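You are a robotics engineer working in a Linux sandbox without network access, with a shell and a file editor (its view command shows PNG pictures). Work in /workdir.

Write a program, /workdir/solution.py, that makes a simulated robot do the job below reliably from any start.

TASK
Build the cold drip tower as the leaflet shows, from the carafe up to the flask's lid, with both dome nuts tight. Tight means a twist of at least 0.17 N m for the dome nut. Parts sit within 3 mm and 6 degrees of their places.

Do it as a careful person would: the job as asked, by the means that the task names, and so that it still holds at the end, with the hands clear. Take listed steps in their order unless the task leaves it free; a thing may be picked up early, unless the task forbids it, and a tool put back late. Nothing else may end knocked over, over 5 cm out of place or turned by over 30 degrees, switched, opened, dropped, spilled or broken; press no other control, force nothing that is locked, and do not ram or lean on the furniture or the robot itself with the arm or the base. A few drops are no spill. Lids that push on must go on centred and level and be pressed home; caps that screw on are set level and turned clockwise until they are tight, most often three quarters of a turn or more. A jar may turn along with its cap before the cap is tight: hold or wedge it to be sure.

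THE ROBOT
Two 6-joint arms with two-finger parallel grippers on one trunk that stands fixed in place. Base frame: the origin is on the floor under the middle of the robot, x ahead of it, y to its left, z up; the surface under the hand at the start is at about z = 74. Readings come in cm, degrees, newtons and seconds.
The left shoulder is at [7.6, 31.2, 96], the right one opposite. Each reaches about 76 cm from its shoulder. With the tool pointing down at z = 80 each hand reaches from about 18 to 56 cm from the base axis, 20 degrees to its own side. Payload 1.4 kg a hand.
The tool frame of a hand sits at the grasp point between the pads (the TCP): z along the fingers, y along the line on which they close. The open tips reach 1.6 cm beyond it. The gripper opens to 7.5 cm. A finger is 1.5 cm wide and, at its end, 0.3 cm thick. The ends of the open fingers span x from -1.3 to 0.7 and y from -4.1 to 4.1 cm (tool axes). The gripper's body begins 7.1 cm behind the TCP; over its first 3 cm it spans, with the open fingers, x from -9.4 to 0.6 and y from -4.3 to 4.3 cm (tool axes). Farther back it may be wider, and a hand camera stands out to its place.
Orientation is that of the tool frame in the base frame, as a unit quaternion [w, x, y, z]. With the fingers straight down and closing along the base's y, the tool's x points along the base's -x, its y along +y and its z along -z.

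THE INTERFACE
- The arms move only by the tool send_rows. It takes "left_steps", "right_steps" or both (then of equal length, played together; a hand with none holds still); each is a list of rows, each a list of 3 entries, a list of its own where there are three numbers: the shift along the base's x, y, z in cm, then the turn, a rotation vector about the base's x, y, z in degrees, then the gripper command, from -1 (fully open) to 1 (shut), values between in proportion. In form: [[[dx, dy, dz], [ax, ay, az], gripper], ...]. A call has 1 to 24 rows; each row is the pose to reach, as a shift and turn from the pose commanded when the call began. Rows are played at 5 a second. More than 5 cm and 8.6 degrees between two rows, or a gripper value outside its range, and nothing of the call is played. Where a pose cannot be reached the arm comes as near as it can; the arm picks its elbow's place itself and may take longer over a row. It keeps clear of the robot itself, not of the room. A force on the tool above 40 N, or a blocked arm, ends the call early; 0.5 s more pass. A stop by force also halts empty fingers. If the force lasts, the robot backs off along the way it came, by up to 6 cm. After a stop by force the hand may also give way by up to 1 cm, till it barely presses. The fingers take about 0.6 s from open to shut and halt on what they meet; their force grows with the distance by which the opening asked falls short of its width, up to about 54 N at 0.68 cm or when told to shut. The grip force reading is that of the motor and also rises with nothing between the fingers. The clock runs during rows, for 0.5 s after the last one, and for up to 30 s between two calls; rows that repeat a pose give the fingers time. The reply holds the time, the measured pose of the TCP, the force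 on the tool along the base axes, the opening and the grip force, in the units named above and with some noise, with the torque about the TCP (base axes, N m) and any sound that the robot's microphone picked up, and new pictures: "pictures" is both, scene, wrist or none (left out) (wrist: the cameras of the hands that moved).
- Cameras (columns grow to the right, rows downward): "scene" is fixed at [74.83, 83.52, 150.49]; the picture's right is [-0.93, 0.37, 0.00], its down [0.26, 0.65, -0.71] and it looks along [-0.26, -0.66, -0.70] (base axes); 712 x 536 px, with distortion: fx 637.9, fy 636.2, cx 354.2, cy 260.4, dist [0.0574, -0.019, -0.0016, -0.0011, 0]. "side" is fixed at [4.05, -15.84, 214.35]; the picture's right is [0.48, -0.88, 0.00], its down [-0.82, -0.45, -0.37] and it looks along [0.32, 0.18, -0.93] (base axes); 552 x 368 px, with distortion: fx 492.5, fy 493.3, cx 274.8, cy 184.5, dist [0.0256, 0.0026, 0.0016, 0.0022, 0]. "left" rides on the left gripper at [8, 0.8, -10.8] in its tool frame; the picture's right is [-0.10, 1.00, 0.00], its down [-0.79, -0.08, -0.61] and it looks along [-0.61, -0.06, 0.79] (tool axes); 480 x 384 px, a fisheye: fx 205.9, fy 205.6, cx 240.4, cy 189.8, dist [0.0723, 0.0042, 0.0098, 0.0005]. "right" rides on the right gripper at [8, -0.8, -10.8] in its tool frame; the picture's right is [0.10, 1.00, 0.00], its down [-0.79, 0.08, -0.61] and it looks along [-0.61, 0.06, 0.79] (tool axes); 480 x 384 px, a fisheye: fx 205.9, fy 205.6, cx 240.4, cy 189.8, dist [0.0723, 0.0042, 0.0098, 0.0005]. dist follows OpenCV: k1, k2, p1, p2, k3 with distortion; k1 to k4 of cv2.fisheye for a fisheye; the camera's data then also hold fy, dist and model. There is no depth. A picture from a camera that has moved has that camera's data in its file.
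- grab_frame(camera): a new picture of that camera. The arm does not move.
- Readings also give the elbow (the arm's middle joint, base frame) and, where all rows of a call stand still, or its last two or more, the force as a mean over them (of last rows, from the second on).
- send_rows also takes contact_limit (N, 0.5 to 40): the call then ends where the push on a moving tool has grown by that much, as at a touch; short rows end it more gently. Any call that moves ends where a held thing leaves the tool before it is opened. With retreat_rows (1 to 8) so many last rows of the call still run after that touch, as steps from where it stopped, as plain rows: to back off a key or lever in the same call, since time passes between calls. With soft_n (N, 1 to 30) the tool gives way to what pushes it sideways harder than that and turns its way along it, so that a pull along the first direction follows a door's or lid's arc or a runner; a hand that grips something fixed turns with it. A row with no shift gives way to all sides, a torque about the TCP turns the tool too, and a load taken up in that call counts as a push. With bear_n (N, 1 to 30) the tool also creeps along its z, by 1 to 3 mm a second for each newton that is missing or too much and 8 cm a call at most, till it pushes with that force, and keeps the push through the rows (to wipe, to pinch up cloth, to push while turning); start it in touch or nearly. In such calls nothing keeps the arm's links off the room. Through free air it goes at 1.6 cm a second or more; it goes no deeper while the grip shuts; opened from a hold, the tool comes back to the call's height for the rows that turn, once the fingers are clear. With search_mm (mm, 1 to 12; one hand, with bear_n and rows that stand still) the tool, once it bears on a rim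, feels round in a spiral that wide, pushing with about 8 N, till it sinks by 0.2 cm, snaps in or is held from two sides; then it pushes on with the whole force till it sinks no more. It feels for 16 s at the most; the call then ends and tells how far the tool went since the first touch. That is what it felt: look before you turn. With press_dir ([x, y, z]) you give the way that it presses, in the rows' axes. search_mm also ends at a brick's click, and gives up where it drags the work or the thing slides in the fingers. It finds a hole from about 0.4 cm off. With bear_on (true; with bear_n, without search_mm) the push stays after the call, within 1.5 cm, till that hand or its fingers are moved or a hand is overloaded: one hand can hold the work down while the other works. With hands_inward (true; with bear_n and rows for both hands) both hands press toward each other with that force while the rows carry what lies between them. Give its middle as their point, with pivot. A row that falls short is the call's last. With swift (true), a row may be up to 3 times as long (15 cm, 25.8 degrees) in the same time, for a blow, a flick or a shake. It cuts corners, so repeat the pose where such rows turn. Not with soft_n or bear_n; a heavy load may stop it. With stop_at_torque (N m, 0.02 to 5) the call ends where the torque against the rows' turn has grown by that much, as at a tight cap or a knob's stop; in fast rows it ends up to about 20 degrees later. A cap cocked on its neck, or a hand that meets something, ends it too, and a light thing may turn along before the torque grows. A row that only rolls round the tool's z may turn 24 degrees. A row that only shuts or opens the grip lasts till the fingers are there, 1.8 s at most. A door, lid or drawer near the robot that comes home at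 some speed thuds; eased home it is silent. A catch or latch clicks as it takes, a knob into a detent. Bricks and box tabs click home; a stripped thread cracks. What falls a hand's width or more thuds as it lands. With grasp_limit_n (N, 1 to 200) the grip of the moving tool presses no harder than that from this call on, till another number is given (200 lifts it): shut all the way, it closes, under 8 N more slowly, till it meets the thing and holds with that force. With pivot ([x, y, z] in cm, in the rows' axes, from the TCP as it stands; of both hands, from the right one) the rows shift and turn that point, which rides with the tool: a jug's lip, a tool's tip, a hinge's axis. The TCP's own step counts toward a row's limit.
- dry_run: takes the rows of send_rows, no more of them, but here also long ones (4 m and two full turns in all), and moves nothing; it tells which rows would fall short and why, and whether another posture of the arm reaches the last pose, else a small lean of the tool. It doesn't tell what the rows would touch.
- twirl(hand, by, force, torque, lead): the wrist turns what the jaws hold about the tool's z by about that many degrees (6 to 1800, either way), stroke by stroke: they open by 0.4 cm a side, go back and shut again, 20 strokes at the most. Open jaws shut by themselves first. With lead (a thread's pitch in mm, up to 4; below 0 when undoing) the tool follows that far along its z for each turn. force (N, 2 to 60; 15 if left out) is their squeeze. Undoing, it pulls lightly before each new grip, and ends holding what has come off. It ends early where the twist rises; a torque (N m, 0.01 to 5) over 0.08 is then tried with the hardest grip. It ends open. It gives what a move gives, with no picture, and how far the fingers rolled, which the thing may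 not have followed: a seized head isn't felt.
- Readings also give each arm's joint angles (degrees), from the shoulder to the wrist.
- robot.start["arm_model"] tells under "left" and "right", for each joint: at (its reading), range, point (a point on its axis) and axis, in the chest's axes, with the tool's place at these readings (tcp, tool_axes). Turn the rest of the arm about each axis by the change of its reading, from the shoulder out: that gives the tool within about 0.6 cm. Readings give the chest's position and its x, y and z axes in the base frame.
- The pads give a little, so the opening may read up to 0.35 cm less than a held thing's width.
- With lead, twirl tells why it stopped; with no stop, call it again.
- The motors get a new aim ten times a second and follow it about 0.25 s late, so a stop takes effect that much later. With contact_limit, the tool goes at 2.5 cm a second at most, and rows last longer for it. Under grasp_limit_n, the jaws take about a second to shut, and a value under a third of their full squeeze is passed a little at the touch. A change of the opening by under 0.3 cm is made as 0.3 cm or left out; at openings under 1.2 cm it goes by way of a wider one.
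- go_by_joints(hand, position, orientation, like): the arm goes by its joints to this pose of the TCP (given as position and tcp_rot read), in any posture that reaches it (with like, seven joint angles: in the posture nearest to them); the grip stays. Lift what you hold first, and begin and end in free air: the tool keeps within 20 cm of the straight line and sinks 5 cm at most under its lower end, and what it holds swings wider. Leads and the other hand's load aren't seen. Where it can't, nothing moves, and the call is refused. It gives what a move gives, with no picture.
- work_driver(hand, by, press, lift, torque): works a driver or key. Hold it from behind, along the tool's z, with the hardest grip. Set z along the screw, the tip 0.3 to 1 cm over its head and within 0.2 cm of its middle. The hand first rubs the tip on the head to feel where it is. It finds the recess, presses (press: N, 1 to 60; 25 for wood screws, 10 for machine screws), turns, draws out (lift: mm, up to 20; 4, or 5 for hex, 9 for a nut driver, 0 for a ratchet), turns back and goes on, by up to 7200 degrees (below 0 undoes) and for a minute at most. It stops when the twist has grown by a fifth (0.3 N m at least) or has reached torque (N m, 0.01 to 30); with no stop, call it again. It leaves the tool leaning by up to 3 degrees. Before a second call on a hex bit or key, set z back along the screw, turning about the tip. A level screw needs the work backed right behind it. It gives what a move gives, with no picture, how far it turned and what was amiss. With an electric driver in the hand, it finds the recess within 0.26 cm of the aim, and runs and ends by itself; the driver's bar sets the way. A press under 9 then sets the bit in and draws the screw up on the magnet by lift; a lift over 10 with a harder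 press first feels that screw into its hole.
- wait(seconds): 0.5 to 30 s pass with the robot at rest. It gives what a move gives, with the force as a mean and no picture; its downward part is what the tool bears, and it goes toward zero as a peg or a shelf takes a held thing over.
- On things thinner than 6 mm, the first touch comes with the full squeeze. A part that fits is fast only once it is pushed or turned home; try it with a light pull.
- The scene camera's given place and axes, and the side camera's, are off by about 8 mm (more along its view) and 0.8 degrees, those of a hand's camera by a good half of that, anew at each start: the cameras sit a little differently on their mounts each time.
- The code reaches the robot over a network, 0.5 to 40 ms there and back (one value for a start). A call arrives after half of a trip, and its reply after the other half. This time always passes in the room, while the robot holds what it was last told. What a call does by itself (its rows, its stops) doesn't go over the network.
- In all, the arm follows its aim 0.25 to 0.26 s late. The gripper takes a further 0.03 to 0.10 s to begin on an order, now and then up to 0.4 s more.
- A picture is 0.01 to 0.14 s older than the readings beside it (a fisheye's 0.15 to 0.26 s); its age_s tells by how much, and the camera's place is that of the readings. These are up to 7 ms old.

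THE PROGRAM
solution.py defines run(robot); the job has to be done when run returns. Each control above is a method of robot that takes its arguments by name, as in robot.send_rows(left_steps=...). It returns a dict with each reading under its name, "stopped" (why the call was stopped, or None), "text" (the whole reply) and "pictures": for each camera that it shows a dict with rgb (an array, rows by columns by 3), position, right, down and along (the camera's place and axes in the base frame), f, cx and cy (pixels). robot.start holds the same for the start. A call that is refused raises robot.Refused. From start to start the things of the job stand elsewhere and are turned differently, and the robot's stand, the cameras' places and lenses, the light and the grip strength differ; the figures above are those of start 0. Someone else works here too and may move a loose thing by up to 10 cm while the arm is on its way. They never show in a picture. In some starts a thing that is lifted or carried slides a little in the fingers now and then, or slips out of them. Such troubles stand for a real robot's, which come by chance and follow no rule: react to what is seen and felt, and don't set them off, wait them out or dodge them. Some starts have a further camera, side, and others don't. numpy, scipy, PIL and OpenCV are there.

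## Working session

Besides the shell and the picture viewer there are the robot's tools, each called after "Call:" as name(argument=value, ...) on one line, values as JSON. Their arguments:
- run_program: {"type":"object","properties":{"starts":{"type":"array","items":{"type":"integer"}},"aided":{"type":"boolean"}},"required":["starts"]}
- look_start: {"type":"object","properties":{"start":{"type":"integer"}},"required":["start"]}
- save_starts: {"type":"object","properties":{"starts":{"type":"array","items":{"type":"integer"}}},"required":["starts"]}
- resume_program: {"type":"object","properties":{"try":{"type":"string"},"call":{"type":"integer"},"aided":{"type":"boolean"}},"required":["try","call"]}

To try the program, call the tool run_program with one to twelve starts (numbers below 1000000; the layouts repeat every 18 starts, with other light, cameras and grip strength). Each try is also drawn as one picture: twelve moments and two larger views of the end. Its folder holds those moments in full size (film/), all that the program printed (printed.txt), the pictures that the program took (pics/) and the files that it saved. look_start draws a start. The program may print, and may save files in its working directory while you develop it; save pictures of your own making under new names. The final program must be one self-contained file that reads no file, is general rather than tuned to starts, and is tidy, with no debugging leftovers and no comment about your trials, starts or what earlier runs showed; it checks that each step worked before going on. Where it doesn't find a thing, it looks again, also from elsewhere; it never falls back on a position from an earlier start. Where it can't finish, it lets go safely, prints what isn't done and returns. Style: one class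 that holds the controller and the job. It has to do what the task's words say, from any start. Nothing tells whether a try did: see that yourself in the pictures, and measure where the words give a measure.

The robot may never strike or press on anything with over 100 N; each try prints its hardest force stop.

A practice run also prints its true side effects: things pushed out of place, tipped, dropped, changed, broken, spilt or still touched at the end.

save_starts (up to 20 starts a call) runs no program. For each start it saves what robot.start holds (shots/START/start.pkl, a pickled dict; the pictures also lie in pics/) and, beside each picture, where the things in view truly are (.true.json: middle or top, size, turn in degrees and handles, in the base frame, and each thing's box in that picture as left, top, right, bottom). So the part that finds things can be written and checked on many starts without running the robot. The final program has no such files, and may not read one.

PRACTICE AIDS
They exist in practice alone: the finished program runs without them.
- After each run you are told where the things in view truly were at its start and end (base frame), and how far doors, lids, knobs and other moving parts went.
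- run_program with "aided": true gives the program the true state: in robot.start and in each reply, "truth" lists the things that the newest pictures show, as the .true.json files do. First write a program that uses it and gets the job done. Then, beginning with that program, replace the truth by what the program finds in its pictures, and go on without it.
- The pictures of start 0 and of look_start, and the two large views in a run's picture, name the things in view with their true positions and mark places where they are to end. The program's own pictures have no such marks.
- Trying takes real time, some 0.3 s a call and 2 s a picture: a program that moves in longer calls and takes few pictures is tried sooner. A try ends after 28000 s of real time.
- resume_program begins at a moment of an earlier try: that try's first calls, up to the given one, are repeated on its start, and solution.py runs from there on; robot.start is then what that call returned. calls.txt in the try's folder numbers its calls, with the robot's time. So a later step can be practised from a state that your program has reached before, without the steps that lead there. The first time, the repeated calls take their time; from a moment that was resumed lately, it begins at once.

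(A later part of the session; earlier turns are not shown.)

```bash
cd /workdir/dev; cat job.py
```

```text
from geo import *
from arm import *
from shapes import *
from vision import *
from plan import *

# ---------------------------------------------------------------- the job

SIDES = ('left', 'right')
OTHER = {'left': 'right', 'right': 'left'}
OUTWARD = {'left': 1, 'right': -1}
OPEN = 7.5

# Each arm's errors: six joint offsets, a constant twist, and a twist that wanders as the arm moves.
ARM_ERRORS = {'left': slice(0, 18), 'right': slice(18, 36)}
WANDER = np.array([0.14, 0.14, 0.14, 0.45, 0.45, 0.45])
ARM_SPREAD = np.concatenate([[0.5, 0.4, 0.4, 2.2, 1.6, 2.8], [0.25, 0.35, 0.45, 0.7, 0.7, 0.7], WANDER])
FOUND_SHARE, FIND_QUALITY = 0.55, 0.58

# The loose parts; those that look alike are told apart together.
KIT = (['shelf', 'shelf'], ['spacer', 'spacer'], ['valve'], ['flask', 'beaker', 'carafe'], ['dish', 'collar', 'filter'],
       ['seal'], ['lid'], ['nut', 'nut'])

# Where both hands look from at first: ahead, aside, turned outward, leaned.
LOOKOUTS = ((33, 23, -12, 22), (26, 26, -5, 10), (36, 28, 10, 30), (38, 18, -20, 35))

# The leaflet: each part, what it sits on, where, and how far above that it first touches where this differs from the usual.
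LEAFLET = (('carafe', 'base', 0, BASE_TOP - 0.4), ('collar', 'carafe', 0, 7.69), ('shelf', 'base', 0, SLEEVE_TOP),
           ('beaker', 'shelf', 0, 0.0), ('filter', 'beaker', 0, 1.5), ('dish', 'beaker', 0, 6.54),
           ('spacer', 'base', 1, SLEEVE_TOP + 1.2), ('spacer', 'base', -1, SLEEVE_TOP + 1.2), ('shelf', 'base', 0, SLEEVE_TOP + 11.7),
           ('nut', 'base', 1, SLEEVE_TOP + 12.9), ('nut', 'base', -1, SLEEVE_TOP + 12.9), ('valve', 'shelf', 0, -0.97),
           ('seal', 'valve', 0, 2.54), ('flask', 'seal', 0, -0.5), ('lid', 'flask', 0, 8.85))


def spread_of(across, height, lean, spin=0.0):
    return np.diag(np.array([across, across, height, lean, lean, spin]) ** 2)


def both_ways(R):
    return np.kron(np.eye(2), R)


class TowerBuilder:
    """Builds the cold drip tower. A Kalman filter over the arms' errors and the things' poses joins all that the hand
    cameras see; every move is planned round the things as the filter has them."""

    def __init__(self, robot):
        self.robot = robot
        self.reply = robot.start
        self.random = np.random.default_rng(1)
        self.command = {side: self.reading(side) for side in SIDES}
        self.fingers = {side: -1.0 for side in SIDES}
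        self.errors = np.zeros(36)
        self.P = np.diag(np.tile(ARM_SPREAD, 2) ** 2)
        self.mount = {}
        self.cast = {side: np.zeros(2) for side in SIDES}
        self.things, self.trays, self.tower, self.room = [], [], [], [STAND]

    # ------------------------------------------------------------ what is where

    def reading(self, side):
        w, x, y, z = self.reply[side + '_tcp_rot']
        return pose(Rotation.from_quat([x, y, z, w]).as_matrix(), self.reply[side + '_position'])

    def gap(self, side):
        return float(np.clip(self.reply[side + '_finger_gap'], 0, OPEN))

    def arm_rate(self, side, T):
        """How the filter's errors twist the true tool away from a reading T."""
        rates = joint_rates(side, T)
        rates[:3] -= joint_rates(side, pose(tool_axes(0, 30), [42, 18 * OUTWARD[side], 88]))[:3]
        H = np.zeros((6, len(self.P)))
        H[:, ARM_ERRORS[side]] = np.hstack([rates, np.eye(6), np.eye(6)])
        return H

    def tool(self, side):
        T = self.reading(side)
        return twisted(T, self.arm_rate(side, T)[:, :36] @ self.errors)

    def aim(self, side, goal):
        """The reading at which the tool is truly at the goal."""
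        T = goal
        for _ in range(2):
            T = twisted(goal, -self.arm_rate(side, T)[:, :36] @ self.errors)
        return T

    def tool_rate(self, side, point):
        T = self.reading(side)
        return lever(point - T[:3, 3]) @ self.arm_rate(side, T)

    def thing_rate(self, thing):
        H = np.zeros((6, len(self.P)))
        H[:, thing.slot] = np.eye(6)
        if thing.holder:
            H = both_ways(self.tool(thing.holder)[:3, :3]) @ H + self.tool_rate(thing.holder, thing.T[:3, 3])
        return H

    def held(self, side):
        return next((thing for thing in self.things if thing.holder == side), None)

    def follow_hands(self):
        for thing in self.things:
            if thing.holder:
                thing.T = self.tool(thing.holder) @ thing.grip

    def admit(self, thing, spread):
        size = len(self.P)
        thing.slot = slice(size, size + 6)
        self.P = np.pad(self.P, (0, 6))
        self.P[thing.slot, thing.slot] = spread
        (self.trays if thing.name == 'tray' else self.things).append(thing)

    def loosen(self, thing, spread):
        """Allows for a thing having moved by itself."""
        R = both_ways(self.tool(thing.holder)[:3, :3].T if thing.holder else np.eye(3))
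        self.P[thing.slot, thing.slot] += R @ spread @ R.T

    def loosen_tower(self, across, spin):
        H = np.zeros((len(self.P), 6))
        for thing in self.tower:
            H[thing.slot] = lever(thing.T[:3, 3] - self.tower[0].T[:3, 3])
        self.P += H @ spread_of(across, 0, 0, spin) @ H.T

    def hand_over(self, thing, side):
        """From now on the thing rides with this hand, or with none."""
        H = self.thing_rate(thing)
        if side:
            H = both_ways(self.tool(side)[:3, :3].T) @ (H - self.tool_rate(side, thing.T[:3, 3]))
        F = np.eye(len(self.P))
        F[thing.slot] = H
        self.P = F @ self.P @ F.T
        thing.holder, thing.grip = side, inverse(self.tool(side)) @ thing.T if side else None

    def correct(self, H, information, evidence):
        PH = self.P @ H.T
        gain = PH @ np.linalg.inv(np.eye(len(H)) + information @ H @ PH)
        change = gain @ evidence
        self.P -= gain @ information @ PH.T
        self.P = (self.P + self.P.T) / 2
        self.errors += change[:36]
        for thing in self.things + self.trays:
            if thing.holder:
                thing.grip = twisted(thing.grip, change[thing.slot])
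            else:
                thing.T = twisted(thing.T, change[thing.slot])
        self.follow_hands()

    def constrain(self, H, miss, spread):
        """Takes in that the twists H should make up for this miss, give or take the spread."""
        information = np.diag(np.asarray(spread, float) ** -2)
        self.correct(H, information, information @ miss)

    def wander(self, side, before):
        twist = twist_between(before, self.reading(side))
        if norm(twist[:3]) + norm(twist[3:]) / 3 < 0.03:
            return
        keep = np.exp(-norm(twist[:3]) / 20 - norm(twist[3:]) / 60) * np.repeat([0.9, 0.97], 3)
        index = np.arange(ARM_ERRORS[side].stop - 6, ARM_ERRORS[side].stop)
        self.errors[index] *= keep
        self.P[index] *= keep[:, None]
        self.P[:, index] *= keep
        self.P[index, index] += WANDER ** 2 * (1 - keep ** 2)

    # ------------------------------------------------------------ looking

    def view(self, side):
        picture = self.robot.grab_frame(camera=side)['pictures'][side]
        self.mount.setdefault(side, inverse(self.reading(side)) @ camera_pose(picture))
        view = make_view(picture, self.tool(side) @ self.mount[side], self.cast[side])
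        view.side = side
        return view

    def hand(self, side):
        return Record(T=self.tool(side), shape=hand_shape(side, round(self.gap(side), 1)))

    def blockers(self, thing):
        return [other for other in self.things if other is not thing] + [self.hand(side) for side in SIDES]

    def sight(self, view, thing, window=None):
        """Fits a thing to a picture and takes in the result. True if it is there, False if not, None if out of sight."""
        H = self.thing_rate(thing) - self.tool_rate(view.side, thing.T[:3, 3])
        expected = H @ self.P @ H.T
        leeway = spread_of(0.12, 0.1, 5 / thing.shape.size, 0 if thing.shape.round else 5 / thing.shape.size)
        result = fit_thing(view, thing, expected + leeway if window is None else window, self.blockers(thing))
        if result is None or result.share < FOUND_SHARE:
            return None if result is None or result.count < 30 else False
        ray = middle_of(thing) - view.eye[:3, 3]
        noise = spread_of(0.001 * norm(ray), 0.001 * norm(ray), 1.5 / thing.shape.size, 1.5 / thing.shape.size)
        noise[:3, :3] += np.outer(ray, ray) * 0.004 ** 2
        soften = np.linalg.inv(np.eye(6) + result.information @ noise)
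        information, evidence = soften @ result.information, soften @ result.evidence
        gains = [evidence @ S @ np.linalg.solve(np.eye(6) + information @ S, evidence) for S in (expected, expected + 9 * leeway)]
        if gains[1] - gains[0] > 20:
            self.loosen(thing, 4 * leeway)
        self.correct(H, information, evidence)
        view.eye = self.tool(view.side) @ self.mount[view.side]
        return True

    def look(self, side, *things):
        """Takes a picture, finds the camera's place from the things round it, and notes whether these things are seen."""
        view = self.view(side)

        def prominence(thing):
            ray = middle_of(thing) - view.eye[:3, 3]
            return min(thing.shape.size, 7) / max(norm(ray), 12) * (unit(ray) @ view.eye[:3, 2] > 0.45)

        landmarks = [t for t in self.things if not t.holder and not among(t, things) and prominence(t) > 0.09]
        for thing in sorted(landmarks, key=prominence, reverse=True)[:4]:
            self.sight(view, thing)
        view.seen = [self.sight(view, thing) for thing in things]
        return view

    def missing(self, names):
        """Those of these names, each as often as it is listed, for which no thing is known."""
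        known = [thing.name for thing in self.things]
        return [name for k, name in enumerate(names) if names[:k + 1].count(name) > known.count(name)]

    def standing(self, thing, rest):
        """Sets a thing down on what lies under it, and gives how well that fixes its pose."""
        inside = min([beyond(tray, thing.T[:3, 3]) for tray in self.trays] + [9.0])
        if thing.name == 'shelf':
            return spread_of(3, 0.8, 9, 10)
        level = pose(turn(swing(thing.T[:3, :3] @ rest[2, :3], UP)) @ thing.T[:3, :3], [*thing.T[:2, 3], TABLE + rest[2, 3]])
        if thing.shape.size > 15:
            thing.T = level
            return spread_of(3, 0.03, 0.1, 10)
        thing.T = level if inside < 0 else raised(level, -TRAY_FLOOR)
        return spread_of(3, 0.3, 4, 10) if abs(inside) < thing.shape.radius or rest[2, 2] < 0.9 else spread_of(3, 0.05, 0.4)

    def find(self, view, names, centre, reach, rests_of=upright_rests):
        """Searches a picture, round a point of the table, for things of these names, and admits those that it shows."""
        blockers, options = self.blockers(None), {}
        mask = covered(view, blockers)
        for name in set(names):
            size, rests = SHAPES[name].size, rests_of(name)
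            step = 0.55 if size < 8 else 1.0 if name != 'tray' else 1.5
            window = spread_of(0.8, 0.6, 8, 4) if name == 'shelf' else spread_of(0.6 * step, 0.2, 1.5, 4 * (len(rests) > 1))
            options[name] = [Record(quality=FIND_QUALITY, thing=None)]
            for _, T, rest in scan(view, name, rests, table_cells(centre[:2] - reach, centre[:2] + reach, step), step, mask):
                result = fit_thing(view, body(name, T), window, blockers)
                if result is not None and result.count > 12 + size:
                    quality = result.share * (0.4 + 0.6 * result.tint) * result.count / (result.count + 2)
                    thing = body(name, result.T)
                    if not any(overlap(thing, other) for other in self.things):
                        options[name].append(Record(quality=quality, thing=thing, rest=rest, window=window / 4))
        choices = [choice for choice in itertools.product(*(options[name] for name in names))
                   if not any(a.thing and b.thing and overlap(a.thing, b.thing) for a, b in itertools.combinations(choice, 2))]
        for option in max(choices, key=lambda choice: sum(option.quality for option in choice)):
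            if option.thing:
                self.admit(option.thing, self.standing(option.thing, option.rest))
                if not self.sight(view, option.thing, option.window):
                    self.forget(option.thing)

    def find_parts(self, view, centre, reach, rests_of=upright_rests):
        for group in KIT:
            if self.missing(group):
                self.find(view, self.missing(group), centre, reach, rests_of)

    def forget(self, thing):
        self.things, self.trays = ([other for other in kept if other is not thing] for kept in (self.things, self.trays))

    # ------------------------------------------------------------ moving

    def take(self, reply):
        before = {side: self.reading(side) for side in SIDES}
        self.reply = {**self.reply, **reply}
        for side in SIDES:
            self.wander(side, before[side])
        self.follow_hands()

    def play(self, paths, **options):
        """Sends each hand along its commanded poses. Tells why it was cut short, if it was."""
        count = max(map(len, paths.values()))
        for first in range(0, count, 24):
            rows = {}
            for side, path in paths.items():
                chunk = (path + path[-1:] * count)[first:min(first + 24, count)]
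                twists = [twist_between(self.command[side], T).tolist() for T in chunk]
                rows[side + '_steps'] = [[twist[:3], twist[3:], self.fingers[side]] for twist in twists]
                self.command[side] = chunk[-1]
            reply = self.robot.send_rows(**rows, **options)
            self.take(reply)
            cut = reply['stopped'] or next((key for key in reply if 'out of reach' in key), None)
            if cut:
                self.command.update({side: self.reading(side) for side in paths})
                return cut
        return None

    def drive(self, paths, **options):
        cut = self.play(paths, **options)
        if cut:
            raise RuntimeError(cut)

    def glide(self, side, goals, strides):
        """Moves through true poses of the tool in straight legs, and comes to rest."""
        rows = eased_steps([self.command[side]] + [self.aim(side, T) for T in goals], strides)
        self.drive({side: rows + rows[-1:]})

    def shift(self, side, twist, stride=1.5):
        """Moves the command itself, which keeps what it has in hand against sag and friction."""
        rows = steps_between(self.command[side], twisted(self.command[side], twist), stride, 4)
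        self.drive({side: rows + rows[-1:]})

    def settle(self, side, goal, across=0.06, height=0.15):
        """Closes in on a true pose by the readings, since the soft joints stop short of their command."""
        target = self.aim(side, goal)
        for _ in range(5):
< truncated lines 308-315 >
...s(self, side, gap, **options):
        self.fingers[side] = float(np.clip(1 - 2 * gap / OPEN, -1, 1))
        self.play({side: [self.command[side]]}, **options)

    def obstacles(self, side, *ignored):
        """Balls for all that this hand must keep off; without a side, the arms are left out."""
        balls = balls_of([t for t in self.things if not among(t, ignored) and not (side and t.holder == side)])
        return np.vstack([balls, arm_balls(OTHER[side], self.tool(OTHER[side]), self.gap(OTHER[side]))]) if side else balls

    def travel(self, side, goal, gap=None, stop_outside=False):
        """Takes the hand, and what it holds, to a pose by a free route; an empty hand takes this gap on the way.
        Into and out of narrow places it goes straight and slowly, and it may be asked to stop before the last of them."""
        balls, load = self.obstacles(side), self.held(side)
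        gaps = {self.gap(side), self.gap(side) if gap is None else gap}

        def room_at(T, widths=gaps):
            found = [clearances(side, T, width, balls, self.room, load) for width in widths]
            return min(room.min() for room, _ in found), found[0][1]

        start = self.tool(side)
        first, last = way_out(start, lambda T: room_at(T, [self.gap(side)])), way_out(goal, room_at)
        route = find_route(first, last, room_at, self.random)
        if route is None:
            raise RuntimeError(f'the {side} hand finds no free way')
        legs = [(T, 3.6 if load else 4.8) for T in route] + [(goal, 2.2)] * (pose_distance(last, goal) > 0 and not stop_outside)
        if pose_distance(start, first) > 0 and gap is not None:
            self.glide(side, [first], 2.2)
        elif pose_distance(start, first) > 0:
            legs.insert(0, (first, 2.2))
        if gap is not None:
            self.fingers[side] = 1 - 2 * gap / OPEN
        self.glide(side, *zip(*legs))

    def rest(self, side):
        self.travel(side, pose(tool_axes(10 * OUTWARD[side], 25), [32, 27 * OUTWARD[side], 104]))

    def clear_of(self, side, T, balls):
        gaps, margin = clearances(side, T, self.gap(side), balls, self.room)
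        return gaps.min() > ROUTE_GAP and margin > 2 * MARGIN_NEEDED

    def make_way(self, side, poses):
        """Takes the other hand out of the way of these poses."""
        balls = np.vstack([arm_balls(side, T, OPEN) for T in poses])
        if clearances(OTHER[side], self.tool(OTHER[side]), self.gap(OTHER[side]), balls, [])[0].min() < ROUTE_GAP:
            self.rest(OTHER[side])

    def viewpoint(self, side, spot, swerve, dip, distance, aside=0):
        """The pose from which a camera sees a spot past its fingers, looking so far round from the arm's line and down."""
        bearing = heading(spot - SHOULDERS[side]) + swerve
        axes = tool_axes(bearing + aside, 73 - 0.93 * dip)
        eye = spot - distance * unit(toward(bearing) - np.tan(np.radians(dip)) * UP)
        return pose(axes, eye - axes @ self.mount[side][:3, 3])

    def survey_from(self, side, spot, swerve):
        """Looks down on a part of the table from above all that may stand there unseen."""
        balls = self.obstacles(side)
        ways = itertools.product((0, 15, -15, 30, -30), (56, 48, 63, 40), (37, 43, 50))
        for T in (self.viewpoint(side, spot, swerve + more, dip, distance) for more, dip, distance in ways):
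            if T[2, 3] > TABLE + 18 and self.clear_of(side, T, balls):
                self.travel(side, T, OPEN)
                return self.look(side)
        return None

    def search(self, spot):
        """Looks for the missing parts: round this spot first, then all over the table, and from more than one side."""
        spots = [spot] + [thing.T[:3, 3] for thing in self.trays + self.tower[:1]]
        for swerve, spot in itertools.product((0, 35, -35), spots):
            if not self.missing(sum(KIT, [])):
                return
            side = min(SIDES, key=lambda side: norm(spot - SHOULDERS[side]))
            view = self.survey_from(side, np.append(spot[:2], TABLE), swerve)
            if view:
                self.find_parts(view, spot, 28)
        if self.missing(sum(KIT, [])):
            raise RuntimeError('cannot find: ' + ', '.join(self.missing(sum(KIT, []))))

    def watch(self, side, poses, spot, radius):
        """Posts the other hand where its camera sees a spot from the side, while this one works at these poses."""
        watcher, worker = OTHER[side], Record(T=poses[0], shape=hand_shape(side, round(self.gap(side), 1)))
        fixed = [thing for thing in self.things if not thing.holder]
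        balls = np.vstack([balls_of(fixed)] + [arm_balls(side, T, OPEN) for T in poses + [self.tool(side)]])
        first = unit(spot - apply(poses[0], self.mount[side][:3, 3]))

        def merit(T):
            eye = apply(T, self.mount[watcher][:3, 3])
            ray = unit(spot - eye)
            return norm(np.cross(ray, first)) * 22 / max(norm(spot - eye), 22) * (0.7 + 0.3 * min(-ray[2] / 0.3, 1))

        def openness(T):
            camera = T @ self.mount[watcher]
            across = unit(np.cross(spot - camera[:3, 3], UP))
            points = np.array([spot + radius * a * across + b * UP for a in (-1.1, 1.1) for b in (-0.5, 0.5, 1.5)])
            own = Record(T=T, shape=hand_shape(watcher, round(self.gap(watcher), 1)))
            framed = unit(points - camera[:3, 3]) @ camera[:3, 2] > 0.72
            return 0.2 + 0.8 * np.mean(framed & ~hidden(camera[:3, 3], points, fixed + [worker, own]))

        here = self.tool(watcher)
        best = (1.3 * merit(here) * openness(here), here) if self.clear_of(watcher, here, balls) else (0, None)
        candidates = [self.viewpoint(watcher, spot, *how)
                      for how in itertools.product(range(-75, 76, 15), (8, 20, 32), (21, 25, 30, 36), (-25, 0, 25))]
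        for value, T in sorted(((merit(T), T) for T in candidates), key=lambda pair: -pair[0]):
            if value > best[0] and self.clear_of(watcher, T, balls):
                best = max(best, (value * openness(T), T), key=lambda pair: pair[0])
        if best[1] is None:
            self.rest(watcher)
        elif best[1] is not here:
            self.travel(watcher, best[1])

    # ------------------------------------------------------------ picking up

    def pick(self, side, thing, grasp):
        how = HANDLING[thing.name]
        self.make_way(side, [thing.T @ grasp, raised(thing.T @ grasp, 8)])
        self.travel(side, standoff(thing, thing.T @ grasp), opening_for(thing.name))
        self.loosen(thing, spread_of(0.15, 0, 0, 0 if thing.shape.round else 1))
        view = self.look(side, thing)
        if not view.seen[0]:
            self.forget(thing)
            self.find_parts(view, thing.T[:3, 3], 13)
            self.search(thing.T[:3, 3])
            raise RuntimeError(f'the {thing.name} is not where it was')
        self.settle(side, standoff(thing, thing.T @ grasp), 0.15, 0.5)
        self.shift(side, twist_between(self.tool(side), raised(thing.T @ grasp, 0.4)))
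        self.look(side, thing)
        self.settle(side, thing.T @ grasp, 0.1, 0.1)
        self.set_fingers(side, 0 if how.slack > 0 else how.width + 2.5, grasp_limit_n=how.squeeze)
        self.drive({side: [self.command[side]] * 2})
        if abs(self.gap(side) - how.width) > 0.7:
            raise RuntimeError(f'the fingers missed the {thing.name}')
        self.hand_over(thing, side)
        self.loosen(thing, spread_of(0.2, 0.15, 2.5, 0 if thing.shape.round else 2))
        self.glide(side, [raised(self.tool(side), 4.5)], 1.5)
        if not self.look(side, thing).seen[0]:
            raise RuntimeError(f'the {thing.name} is not in the hand')

    # ------------------------------------------------------------ putting in place

    def misfit(self, thing, place):
        """The twist, about the thing's origin, that takes it to a place."""
        twist = twist_between(thing.T, place)
        twist[3:] = swing(thing.T[:3, 2], place[:3, 2])
        if not thing.shape.round:
            twist[5] = wrap(heading(place[:3, 0]) - heading(thing.T[:3, 0]), 180)
        return twist

    def bringing(self, thing, place):
        """The tool's pose that has a held thing at a place."""
        return twisted(thing.T, self.misfit(thing, place)) @ inverse(thing.grip)

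    def inspect(self, side, thing, support):
        """Looks at a thing and its support with both cameras."""
        seen = [self.look(camera, support, thing).seen[1] for camera in (side, OTHER[side])]
        if not any(seen):
            raise RuntimeError(f'the {thing.name} is not to be seen where it should be')

    def seat(self, side, thing, step):
        how = HANDLING[thing.name]
        score, T = seat_pose(side, thing, thing.grip, self.place(step), step.entry, self.obstacles(None, thing), self.room)
        if score < 0:
            raise RuntimeError(f'the {thing.name} cannot be brought to its place')
        self.watch(side, [raised(T, step.entry), raised(T, step.entry + 3), T] + leaving(thing, T),
                   self.place(step)[:3, 3] + step.entry * UP, thing.shape.radius if thing.shape.round else 7)
        self.travel(side, raised(T, step.entry + 2), stop_outside=True)
        self.loosen(thing, spread_of(0.15, 0.15, 2, 0 if thing.shape.round else 1.5))
        self.inspect(side, thing, step.support)
        self.glide(side, [self.bringing(thing, raised(self.place(step), step.entry + height)) for height in (2, 1.2)], 2.2)
        for attempt in range(5):
            for height in (0.7, 0.45, 0.4, 0.4):
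                self.settle(side, self.bringing(thing, raised(self.place(step), step.entry + height)), 0.04, 0.2)
                self.inspect(side, thing, step.support)
                miss = self.misfit(thing, self.place(step))
                if norm(miss[:2]) < 0.07 and norm(miss[3:]) < 1.5:
                    break
            depth = max(step.entry - 1.0, how.short)
            self.shift(side, np.r_[miss[:2], miss[2] + depth - 0.35, 0, 0, 0], 0.5)
            self.loosen(thing, spread_of(0.08, 0.1, 1.5))
            self.inspect(side, thing, step.support)
            miss = self.misfit(thing, self.place(step))
            if -miss[2] < max(step.entry - 0.3, how.short + 0.1):
                break
        else:
            raise RuntimeError(f'the {thing.name} does not go in')
        for attempt in range(6):
            if -miss[2] < how.short + 0.12:
                break
            self.shift(side, np.r_[miss[:2] * 0.7, max(miss[2] + how.short - 0.3, -5), miss[3:] * 0.7], 1.0)
            self.loosen(thing, spread_of(0.08, 0.1, 1.5))
            self.inspect(side, thing, step.support)
            miss = self.misfit(thing, self.place(step))

    def let_go(self, side, thing):
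        how = HANDLING[thing.name]
        self.hand_over(thing, None)
        self.set_fingers(side, min(OPEN, how.width + how.slack))
        self.glide(side, leaving(thing, self.tool(side)), 2.0)

    def place(self, step):
        return pose(yaw(heading(step.support.T[:3, 0])), apply(step.support.T, step.offset))

    def check_seat(self, side, thing, step):
        miss = self.misfit(thing, self.place(step))
        thing.T = twisted(thing.T, miss * 0.5)
        self.loosen(thing, spread_of(0.15, 0.25, 2.5, 0 if thing.shape.round else 1))
        self.inspect(side, thing, step.support)
        miss = self.misfit(thing, self.place(step))
        if norm(miss[:2]) > 0.3 or abs(miss[2]) > 0.4 or norm(miss[3:]) > 5:
            raise RuntimeError(f'the {thing.name} does not sit in its place')
        self.constrain(self.thing_rate(thing)[3:5], miss[3:5], [0.3, 0.3])

    def add_part(self, name, on, rod, height):
        support = [thing for thing in self.tower if thing.name == on][-1]
        entry = ROD_TOP - height if on == 'base' and name != 'carafe' else HANDLING[name].entry
        step = Record(support=support, offset=np.array([rod * ROD_SPAN, 0, height]), entry=entry)
        for attempt in range(4):
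            try:
                return self.transfer(name, step)
            except RuntimeError as trouble:
                if 'not where it was' not in str(trouble):
                    raise

    def transfer(self, name, step):
        spare = [thing for thing in self.things if thing.name == name and not among(thing, self.tower)]
        plans = [(plan_transfer(thing, self.place(step), step.entry, self.obstacles(None, thing), self.room), thing) for thing in spare]
        plan, thing = max(plans, key=lambda pair: pair[0].score)
        if plan.worst < 0:
            raise RuntimeError(f'no hand can take the {name} to its place')
        self.pick(plan.side, thing, plan.grasp)
        self.seat(plan.side, thing, step)
        self.let_go(plan.side, thing)
        self.check_seat(plan.side, thing, step)
        self.tower.append(thing)

    def calibrate(self, view):
        self.cast[view.side] = table_chroma(view)
        view.tone[..., 1:] -= self.cast[view.side]
        self.mount[view.side] = fit_mount(view, self.mount[view.side], self.gap(view.side))
        view.eye = self.tool(view.side) @ self.mount[view.side]

    def survey(self):
        """Finds the base and the trays from above the rods, then the parts on each tray."""
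        self.drive({side: eased_steps([T, pose(tool_axes(0, 25), [*T[:2, 3], 106])], 4.0) for side, T in self.command.items()})
        for count, (x, y, azimuth, tilt) in enumerate(LOOKOUTS):
            goals = {side: pose(tool_axes(azimuth * sign, tilt), [x, 5 + y * sign, 106]) for side, sign in OUTWARD.items()}
            self.drive({side: eased_steps([self.command[side], T], 4.0) + [T] for side, T in goals.items()})
            for side in SIDES:
                view = self.view(side)
                if count == 0:
                    self.calibrate(view)
                for thing in self.things:
                    self.sight(view, thing)
                if self.missing(['base']):
                    self.find(view, ['base'], np.array([50, 6]), 26)
                if not any(tray.T[1, 3] * OUTWARD[side] > 0 for tray in self.trays):
                    self.find(view, ['tray'], np.array([48, 5 + 30 * OUTWARD[side]]), 24)
            if self.things and len(self.trays) == 2:
                break
        else:
            raise RuntimeError('cannot find the base and the two trays')
        self.tower = self.things[:1]
        self.trays.sort(key=lambda tray: -tray.T[1, 3])
        self.room = room_round(self.trays[1])
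        for side, tray, groups in zip(SIDES, self.trays, (KIT[3:7], KIT[:3] + KIT[7:])):
            view = self.survey_from(side, tray.T[:3, 3], 0)
            for group in groups if view else ():
                self.find(view, group, tray.T[:3, 3] + [3, 0, 0], 28 if group[0] == 'shelf' else 20)
        self.search(self.trays[1].T[:3, 3] + [12, 0, 0])

    def build(self):
        self.survey()
        for part in LEAFLET[len(self.tower) - 1:]:
            self.add_part(*part)
```

```bash
cd /workdir/dev; sed -n 303,320p job.py; cat plan.py
```

```text
    def settle(self, side, goal, across=0.06, height=0.15):
        """Closes in on a true pose by the readings, since the soft joints stop short of their command."""
        target = self.aim(side, goal)
        for _ in range(5):
            miss = twist_between(self.reading(side), target)
            if norm(miss[:2]) < across and abs(miss[2]) < height and norm(miss[3:]) < 1.0:
                break
            if norm(twist_between(target, twisted(self.command[side], miss))[:3]) > 1.5:
                break
            self.shift(side, miss)

    def set_fingers(self, side, gap, **options):
        self.fingers[side] = float(np.clip(1 - 2 * gap / OPEN, -1, 1))
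        self.play({side: [self.command[side]]}, **options)

    def obstacles(self, side, *ignored):
        """Balls for all that this hand must keep off; without a side, the arms are left out."""
from geo import *
from arm import *
from shapes import *

# ---------------------------------------------------------------- clearances and routes

# The room that each solid of a hand (tips, shanks, roots, body, camera), the arm and a held thing need for close work.
ROOM_NEEDED = np.array([0.15, 0.15, 0.35, 0.35, 0.6, 0.6, 0.7, 0.7, 0.9, 0.9, 0.9, 1.2, 0.5])
MARGIN_NEEDED = 3.0
ROUTE_GAP = 2.5
STAND = box((-40, 17.5), (-45, 45), (0, 87))


def room_round(tray):
    """The robot's stand, and the leaflet and the wall that border on the right-hand tray."""
    frame = pose(yaw(wrap(heading(tray.T[:3, 1]), 90)), tray.T[:3, 3])
    leaflet = [(x, y, z) for x, z in ((19, 0), (26, 40), (50, 0), (50, 40)) for y in (-35, 23)]
    wall = itertools.product((-80, 80), (-60, -25), (-74, 120))
    return [STAND, hull(apply(frame, leaflet)), hull(apply(frame, list(wall)))]


def balls_of(things, swell=0.0):
    return np.vstack([np.zeros((0, 4))] + [np.c_[apply(t.T, t.shape.balls[:, :3]), t.shape.balls[:, 3] + swell] for t in things])


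def arm_balls(side, T, gap):
    """Balls that stand for an arm and its hand as the other arm's obstacle."""
    hand = hand_shape(side, round(gap))
    points = np.vstack([hand.corners, hand.balls[::5, :3]])
    balls = [np.c_[apply(T, points), np.full(len(points), 1.5)]]
    joints = posture(side, T)
    if joints is not None:
        centres, radii = link_balls(joints)
        balls.append(np.c_[centres, radii + 1])
    return np.vstack(balls)


def depth_in(planes, points):
    """About how far each point lies outside a convex solid, or outside each of a stack of them."""
    return (planes[..., :3] @ points.T + planes[..., 3:]).max(-2)


def clearances(side, T, gap, balls, room, load=None):
    """How far each solid of the hand, the arm and the load are from all obstacles, and the joints from their limits."""
    joints = posture(side, T)
    gaps = np.full(len(ROOM_NEEDED), 9.0)
    if joints is None or joints.margin < 0:
        return -gaps, -90.0
    hand = hand_shape(side, round(gap, 1))
    local = apply(inverse(T), balls[:, :3])
    near = (np.abs(local - hand.middle) < np.array([13, 10, 13]) + balls[:, 3:]).all(1)
    if near.any():
        gaps[:-2] = (depth_in(hand.planes, local[near]) - balls[near, 3]).min(1)
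    corners = apply(T, hand.corners)
    centres, radii = link_balls(joints)
    free = np.min([corners[:, 2] - TABLE - TRAY_FLOOR] + [depth_in(solid.planes, corners) for solid in room], 0)
    np.minimum.at(gaps, hand.owners, free)
    gaps[-2] = min([(depth_in(solid.planes, centres[2:]) - radii[2:]).min() for solid in room] + [9.0])
    if len(balls):
        gaps[-2] = min(gaps[-2], ((cdist(centres, balls[:, :3]) - balls[:, 3]).min(1) - radii).min())
    if load is not None:
        outer, corners = load.shape.outer, apply(T @ load.grip, load.shape.outer.corners)
        gaps[-1] = min([corners[:, 2].min() - TABLE - TRAY_FLOOR] + [depth_in(solid.planes, corners).min() for solid in room])
        if len(balls):
            gaps[-1] = min(gaps[-1], (depth_in(outer.planes, apply(inverse(load.grip), local)) - balls[:, 3]).min())
    return gaps, joints.margin


def ease(side, stations, balls, room):
    """How comfortable the worst of these (pose, finger gap) pairs is: 1 will just do, 3 is plenty."""
    worst = 3.0
    for T, gap in stations:
        gaps, margin = clearances(side, T, gap, balls, room)
        worst = min(worst, (gaps / ROOM_NEEDED).min(), margin / MARGIN_NEEDED)
        if worst < 0:
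            break
    return worst


def pose_distance(A, B):
    return norm(A[:3, 3] - B[:3, 3]) + 8 * norm(A[:3, :3] - B[:3, :3])


def way_out(T, room_at):
    """The nearest pose in the open that a straight move up or back reaches from T, or T itself."""
    gap, margin = room_at(T)
    back, ways = -toward(azimuth_of(T)), []
    for direction in (UP, unit(2 * UP + back), unit(UP + back), unit(UP + 3 * back), back):
        for distance in np.arange(0, 20, 0.75):
            here, free = room_at(shifted(T, distance * direction))
            if here < min(gap - 0.15, 1.0) or free < min(margin - 0.5, MARGIN_NEEDED):
                break
            if here >= ROUTE_GAP + 0.2:
                ways.append(distance * direction)
                break
    return shifted(T, min(ways, key=norm, default=0))


def find_route(start, goal, room_at, random):
    """Poses that lead from the start to the goal in straight legs; room_at gives a pose's clearance and joint margin."""
    ends = [(T, *room_at(T)) for T in (start, goal)]

    def fits(T):
        gap, margin = room_at(T)
        return (gap >= min([ROUTE_GAP] + [g - 0.15 + 0.25 * max(norm(T[:3, 3] - E[:3, 3]) - 1, 0) for E, g, _ in ends])
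                and margin >= min([MARGIN_NEEDED] + [m - 0.5 for _, _, m in ends if m > 0]))

    def free(A, B):
        steps = steps_between(A, B, 1.5, 5)[:-1]
        return all(fits(T) for T in steps[2::5] + steps)

    if free(start, goal):
        return [goal]
    trees = [[start]], [[goal]]
    whole = twist_between(start, goal)
    for attempt in range(900):
        T = twisted(start, whole * np.clip(random.uniform(-0.4, 1.4), 0, 1))
        spread = random.uniform(0.2, 1 + attempt / 150)
        step = random.standard_normal(5) * [7, 7, 6, 18, 12] * spread
        T = pose(yaw(step[3]) @ T[:3, :3] @ turn([0, step[4], 0]), T[:3, 3] + step[:3] + spread * np.array([-2, 0, 4]))
        if not fits(T):
            continue
        joined = []
        for tree in trees:
            nearest = sorted(tree, key=lambda branch: pose_distance(branch[-1], T))[:2]
            joined.append(next((branch + [T] for branch in tree[:1] + nearest if free(branch[-1], T)), None))
            tree += [joined[-1]] if joined[-1] else []
        if all(joined):
            path, route = joined[0] + joined[1][-2::-1], []
            while len(path) > 1:
                path = path[next(k for k in range(len(path) - 1, 0, -1) if k == 1 or free(path[0], path[k])):]
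                route.append(path[0])
            return route
    return None


def eased_steps(poses, strides):
    """Rows along a path that slow down at its ends and corners."""
    rows = []
    for A, B, stride in zip(poses, poses[1:], np.broadcast_to(strides, len(poses) - 1)):
        twist = twist_between(A, B)
        count = max(1, int(np.ceil(1.5 * max(norm(twist[:3]) / stride, norm(twist[3:]) / 8))))
        rows += [twisted(A, twist * t * t * (3 - 2 * t)) for t in np.arange(1, count + 1) / count]
    return rows


# ---------------------------------------------------------------- how each part is handled


def handling(width, heights, tilts, squeeze, entry, rise=1.0, slack=1.4, short=0.0, press=0.0):
    """The fingertips reach down to one of these heights on a part, where it is so wide, and lean by one of the tilts.

    The part first touches its seat when it is entry above it. The fingers bring it to within short, open by slack and rise."""
    return Record(width=width, heights=heights, tilts=tilts, squeeze=squeeze, entry=entry, rise=rise, slack=slack,
                  short=short, press=press)


HANDLING = dict(
    carafe=handling(5.84, (3.2,), (45, 40, 52, 33), 20, 0.45),
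    collar=handling(5.0, (0.7,), (36, 42, 30, 24), 20, 0.9),
    shelf=handling(2.4, (-0.6,), (33, 40, 26), 40, 14.1, rise=3.0, slack=-1.6),
    beaker=handling(5.6, (3.6,), (45, 40, 52, 33), 20, 1.2),
    filter=handling(1.38, (3.2,), (26, 32, 20), 20, 5.7, rise=3.5, slack=0.6),
    dish=handling(5.8, (0.7,), (36, 42, 30, 24), 20, 0.65, short=0.25),
    spacer=handling(1.58, (6.0, 4.5), (45, 52, 38, 60), 15, 12.9),
    nut=handling(2.4, (0.35,), (36, 42, 30), 20, 1.1),
    valve=handling(4.96, (2.5,), (40, 46, 33), 25, 2.17),
    seal=handling(4.42, (1.35,), (38, 44, 32), 8, 1.46, short=0.45),
    flask=handling(5.78, (5.0, 3.6), (48, 55, 42), 25, 2.75),
    lid=handling(1.56, (1.8,), (44, 49, 38), 25, 0.65))
FINGERTIP = np.array([0.65, 0, 1.62])
SPINS = [pose(yaw(angle)) for angle in np.arange(0, 360, 7.5)]


def grasp_frame(name, height, tilt):
    """The tool's pose in a part's frame, coming from the part's -x."""
    axes = tool_axes(0, tilt)
    return pose(axes, [0.45 if name == 'shelf' else 0.1, 0, height] - axes @ FINGERTIP)


def opening_for(name):
    how = HANDLING[name]
    return how.width + how.slack if how.slack < 0 else min(7.5, how.width + 2.2)


def standoff(thing, grasp):
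    """The pose above a grasp from which the fingertips just clear the thing."""
    top = apply(thing.T, thing.shape.outer.corners)[:, 2].max()
    return raised(grasp, top + 2.8 - grasp[2, 3])


def leaving(thing, T):
    """The poses by which a hand withdraws from a part that it has let go."""
    up = raised(T, HANDLING[thing.name].rise)
    return [up, shifted(up, -(min(thing.shape.radius, 3) + 2.5) * toward(azimuth_of(T)))]


def pick_stations(thing, grasp):
    gap = opening_for(thing.name)
    above = standoff(thing, grasp)
    return [(grasp, gap), (raised(grasp, (above[2, 3] - grasp[2, 3]) / 2), gap), (above, gap), (raised(grasp, 4.5), gap)]


def seat_stations(thing, T, entry):
    how = HANDLING[thing.name]
    T, opened = raised(T, how.short), min(7.5, how.width + how.slack)
    heights = np.linspace(entry + 2 - how.short, 0, 2 + int(entry / 3))
    return [(T, opened)] + [(raised(T, h), how.width) for h in heights] + [(A, opened) for A in leaving(thing, T)]


def best_pose(side, candidates, stations_of, balls, room):
    """The most comfortable of these tool poses, with a liking for those that point away from the shoulder."""
    best = -9.0, None
    aside = [abs(wrap(azimuth_of(T) - heading(T[:3, 3] - SHOULDERS[side]))) / 90 + abs(T[2, 1]) for T in candidates]
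    for k in np.argsort(aside):
        if aside[k] < 1.2 and 3 - aside[k] > best[0]:
            score = ease(side, stations_of(candidates[k]), balls, room)
            score -= aside[k] * np.clip(score - 1, 0.1, 1)
            best = max(best, (score, candidates[k]), key=lambda pair: pair[0])
    return best


def seat_pose(side, thing, grip, place, entry, balls, room):
    """The best pose of the tool that puts a thing, which it holds at this grip, in its place."""
    candidates = [place @ spin @ inverse(grip) for spin in (SPINS if thing.shape.round else SPINS[::24])]
    return best_pose(side, candidates, lambda T: seat_stations(thing, T, entry), balls, room)


def plan_transfer(thing, place, entry, balls, room):
    """The arm and the grasp that suit both the thing where it lies and its place."""
    how, best = HANDLING[thing.name], Record(score=-9.0, worst=-9.0)
    for rank, (tilt, height) in enumerate(itertools.product(how.tilts, how.heights)):
        grasps = [thing.T @ spin @ grasp_frame(thing.name, height, tilt) for spin in SPINS]
        for side, choice in itertools.product(SHOULDERS, [grasps] if thing.shape.round else [[T] for T in grasps]):
            picking, grasp = best_pose(side, choice, lambda T: pick_stations(thing, T), balls, room)
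            if picking - 0.1 * rank > best.score:
                seating, _ = seat_pose(side, thing, inverse(grasp) @ thing.T, place, entry, balls, room)
                score = min(picking, seating) + 0.1 * max(picking, seating) - 0.3 - 0.1 * rank
                if score > best.score:
                    best = Record(score=score, worst=min(picking, seating), side=side, grasp=inverse(thing.T) @ grasp)
    return best
```

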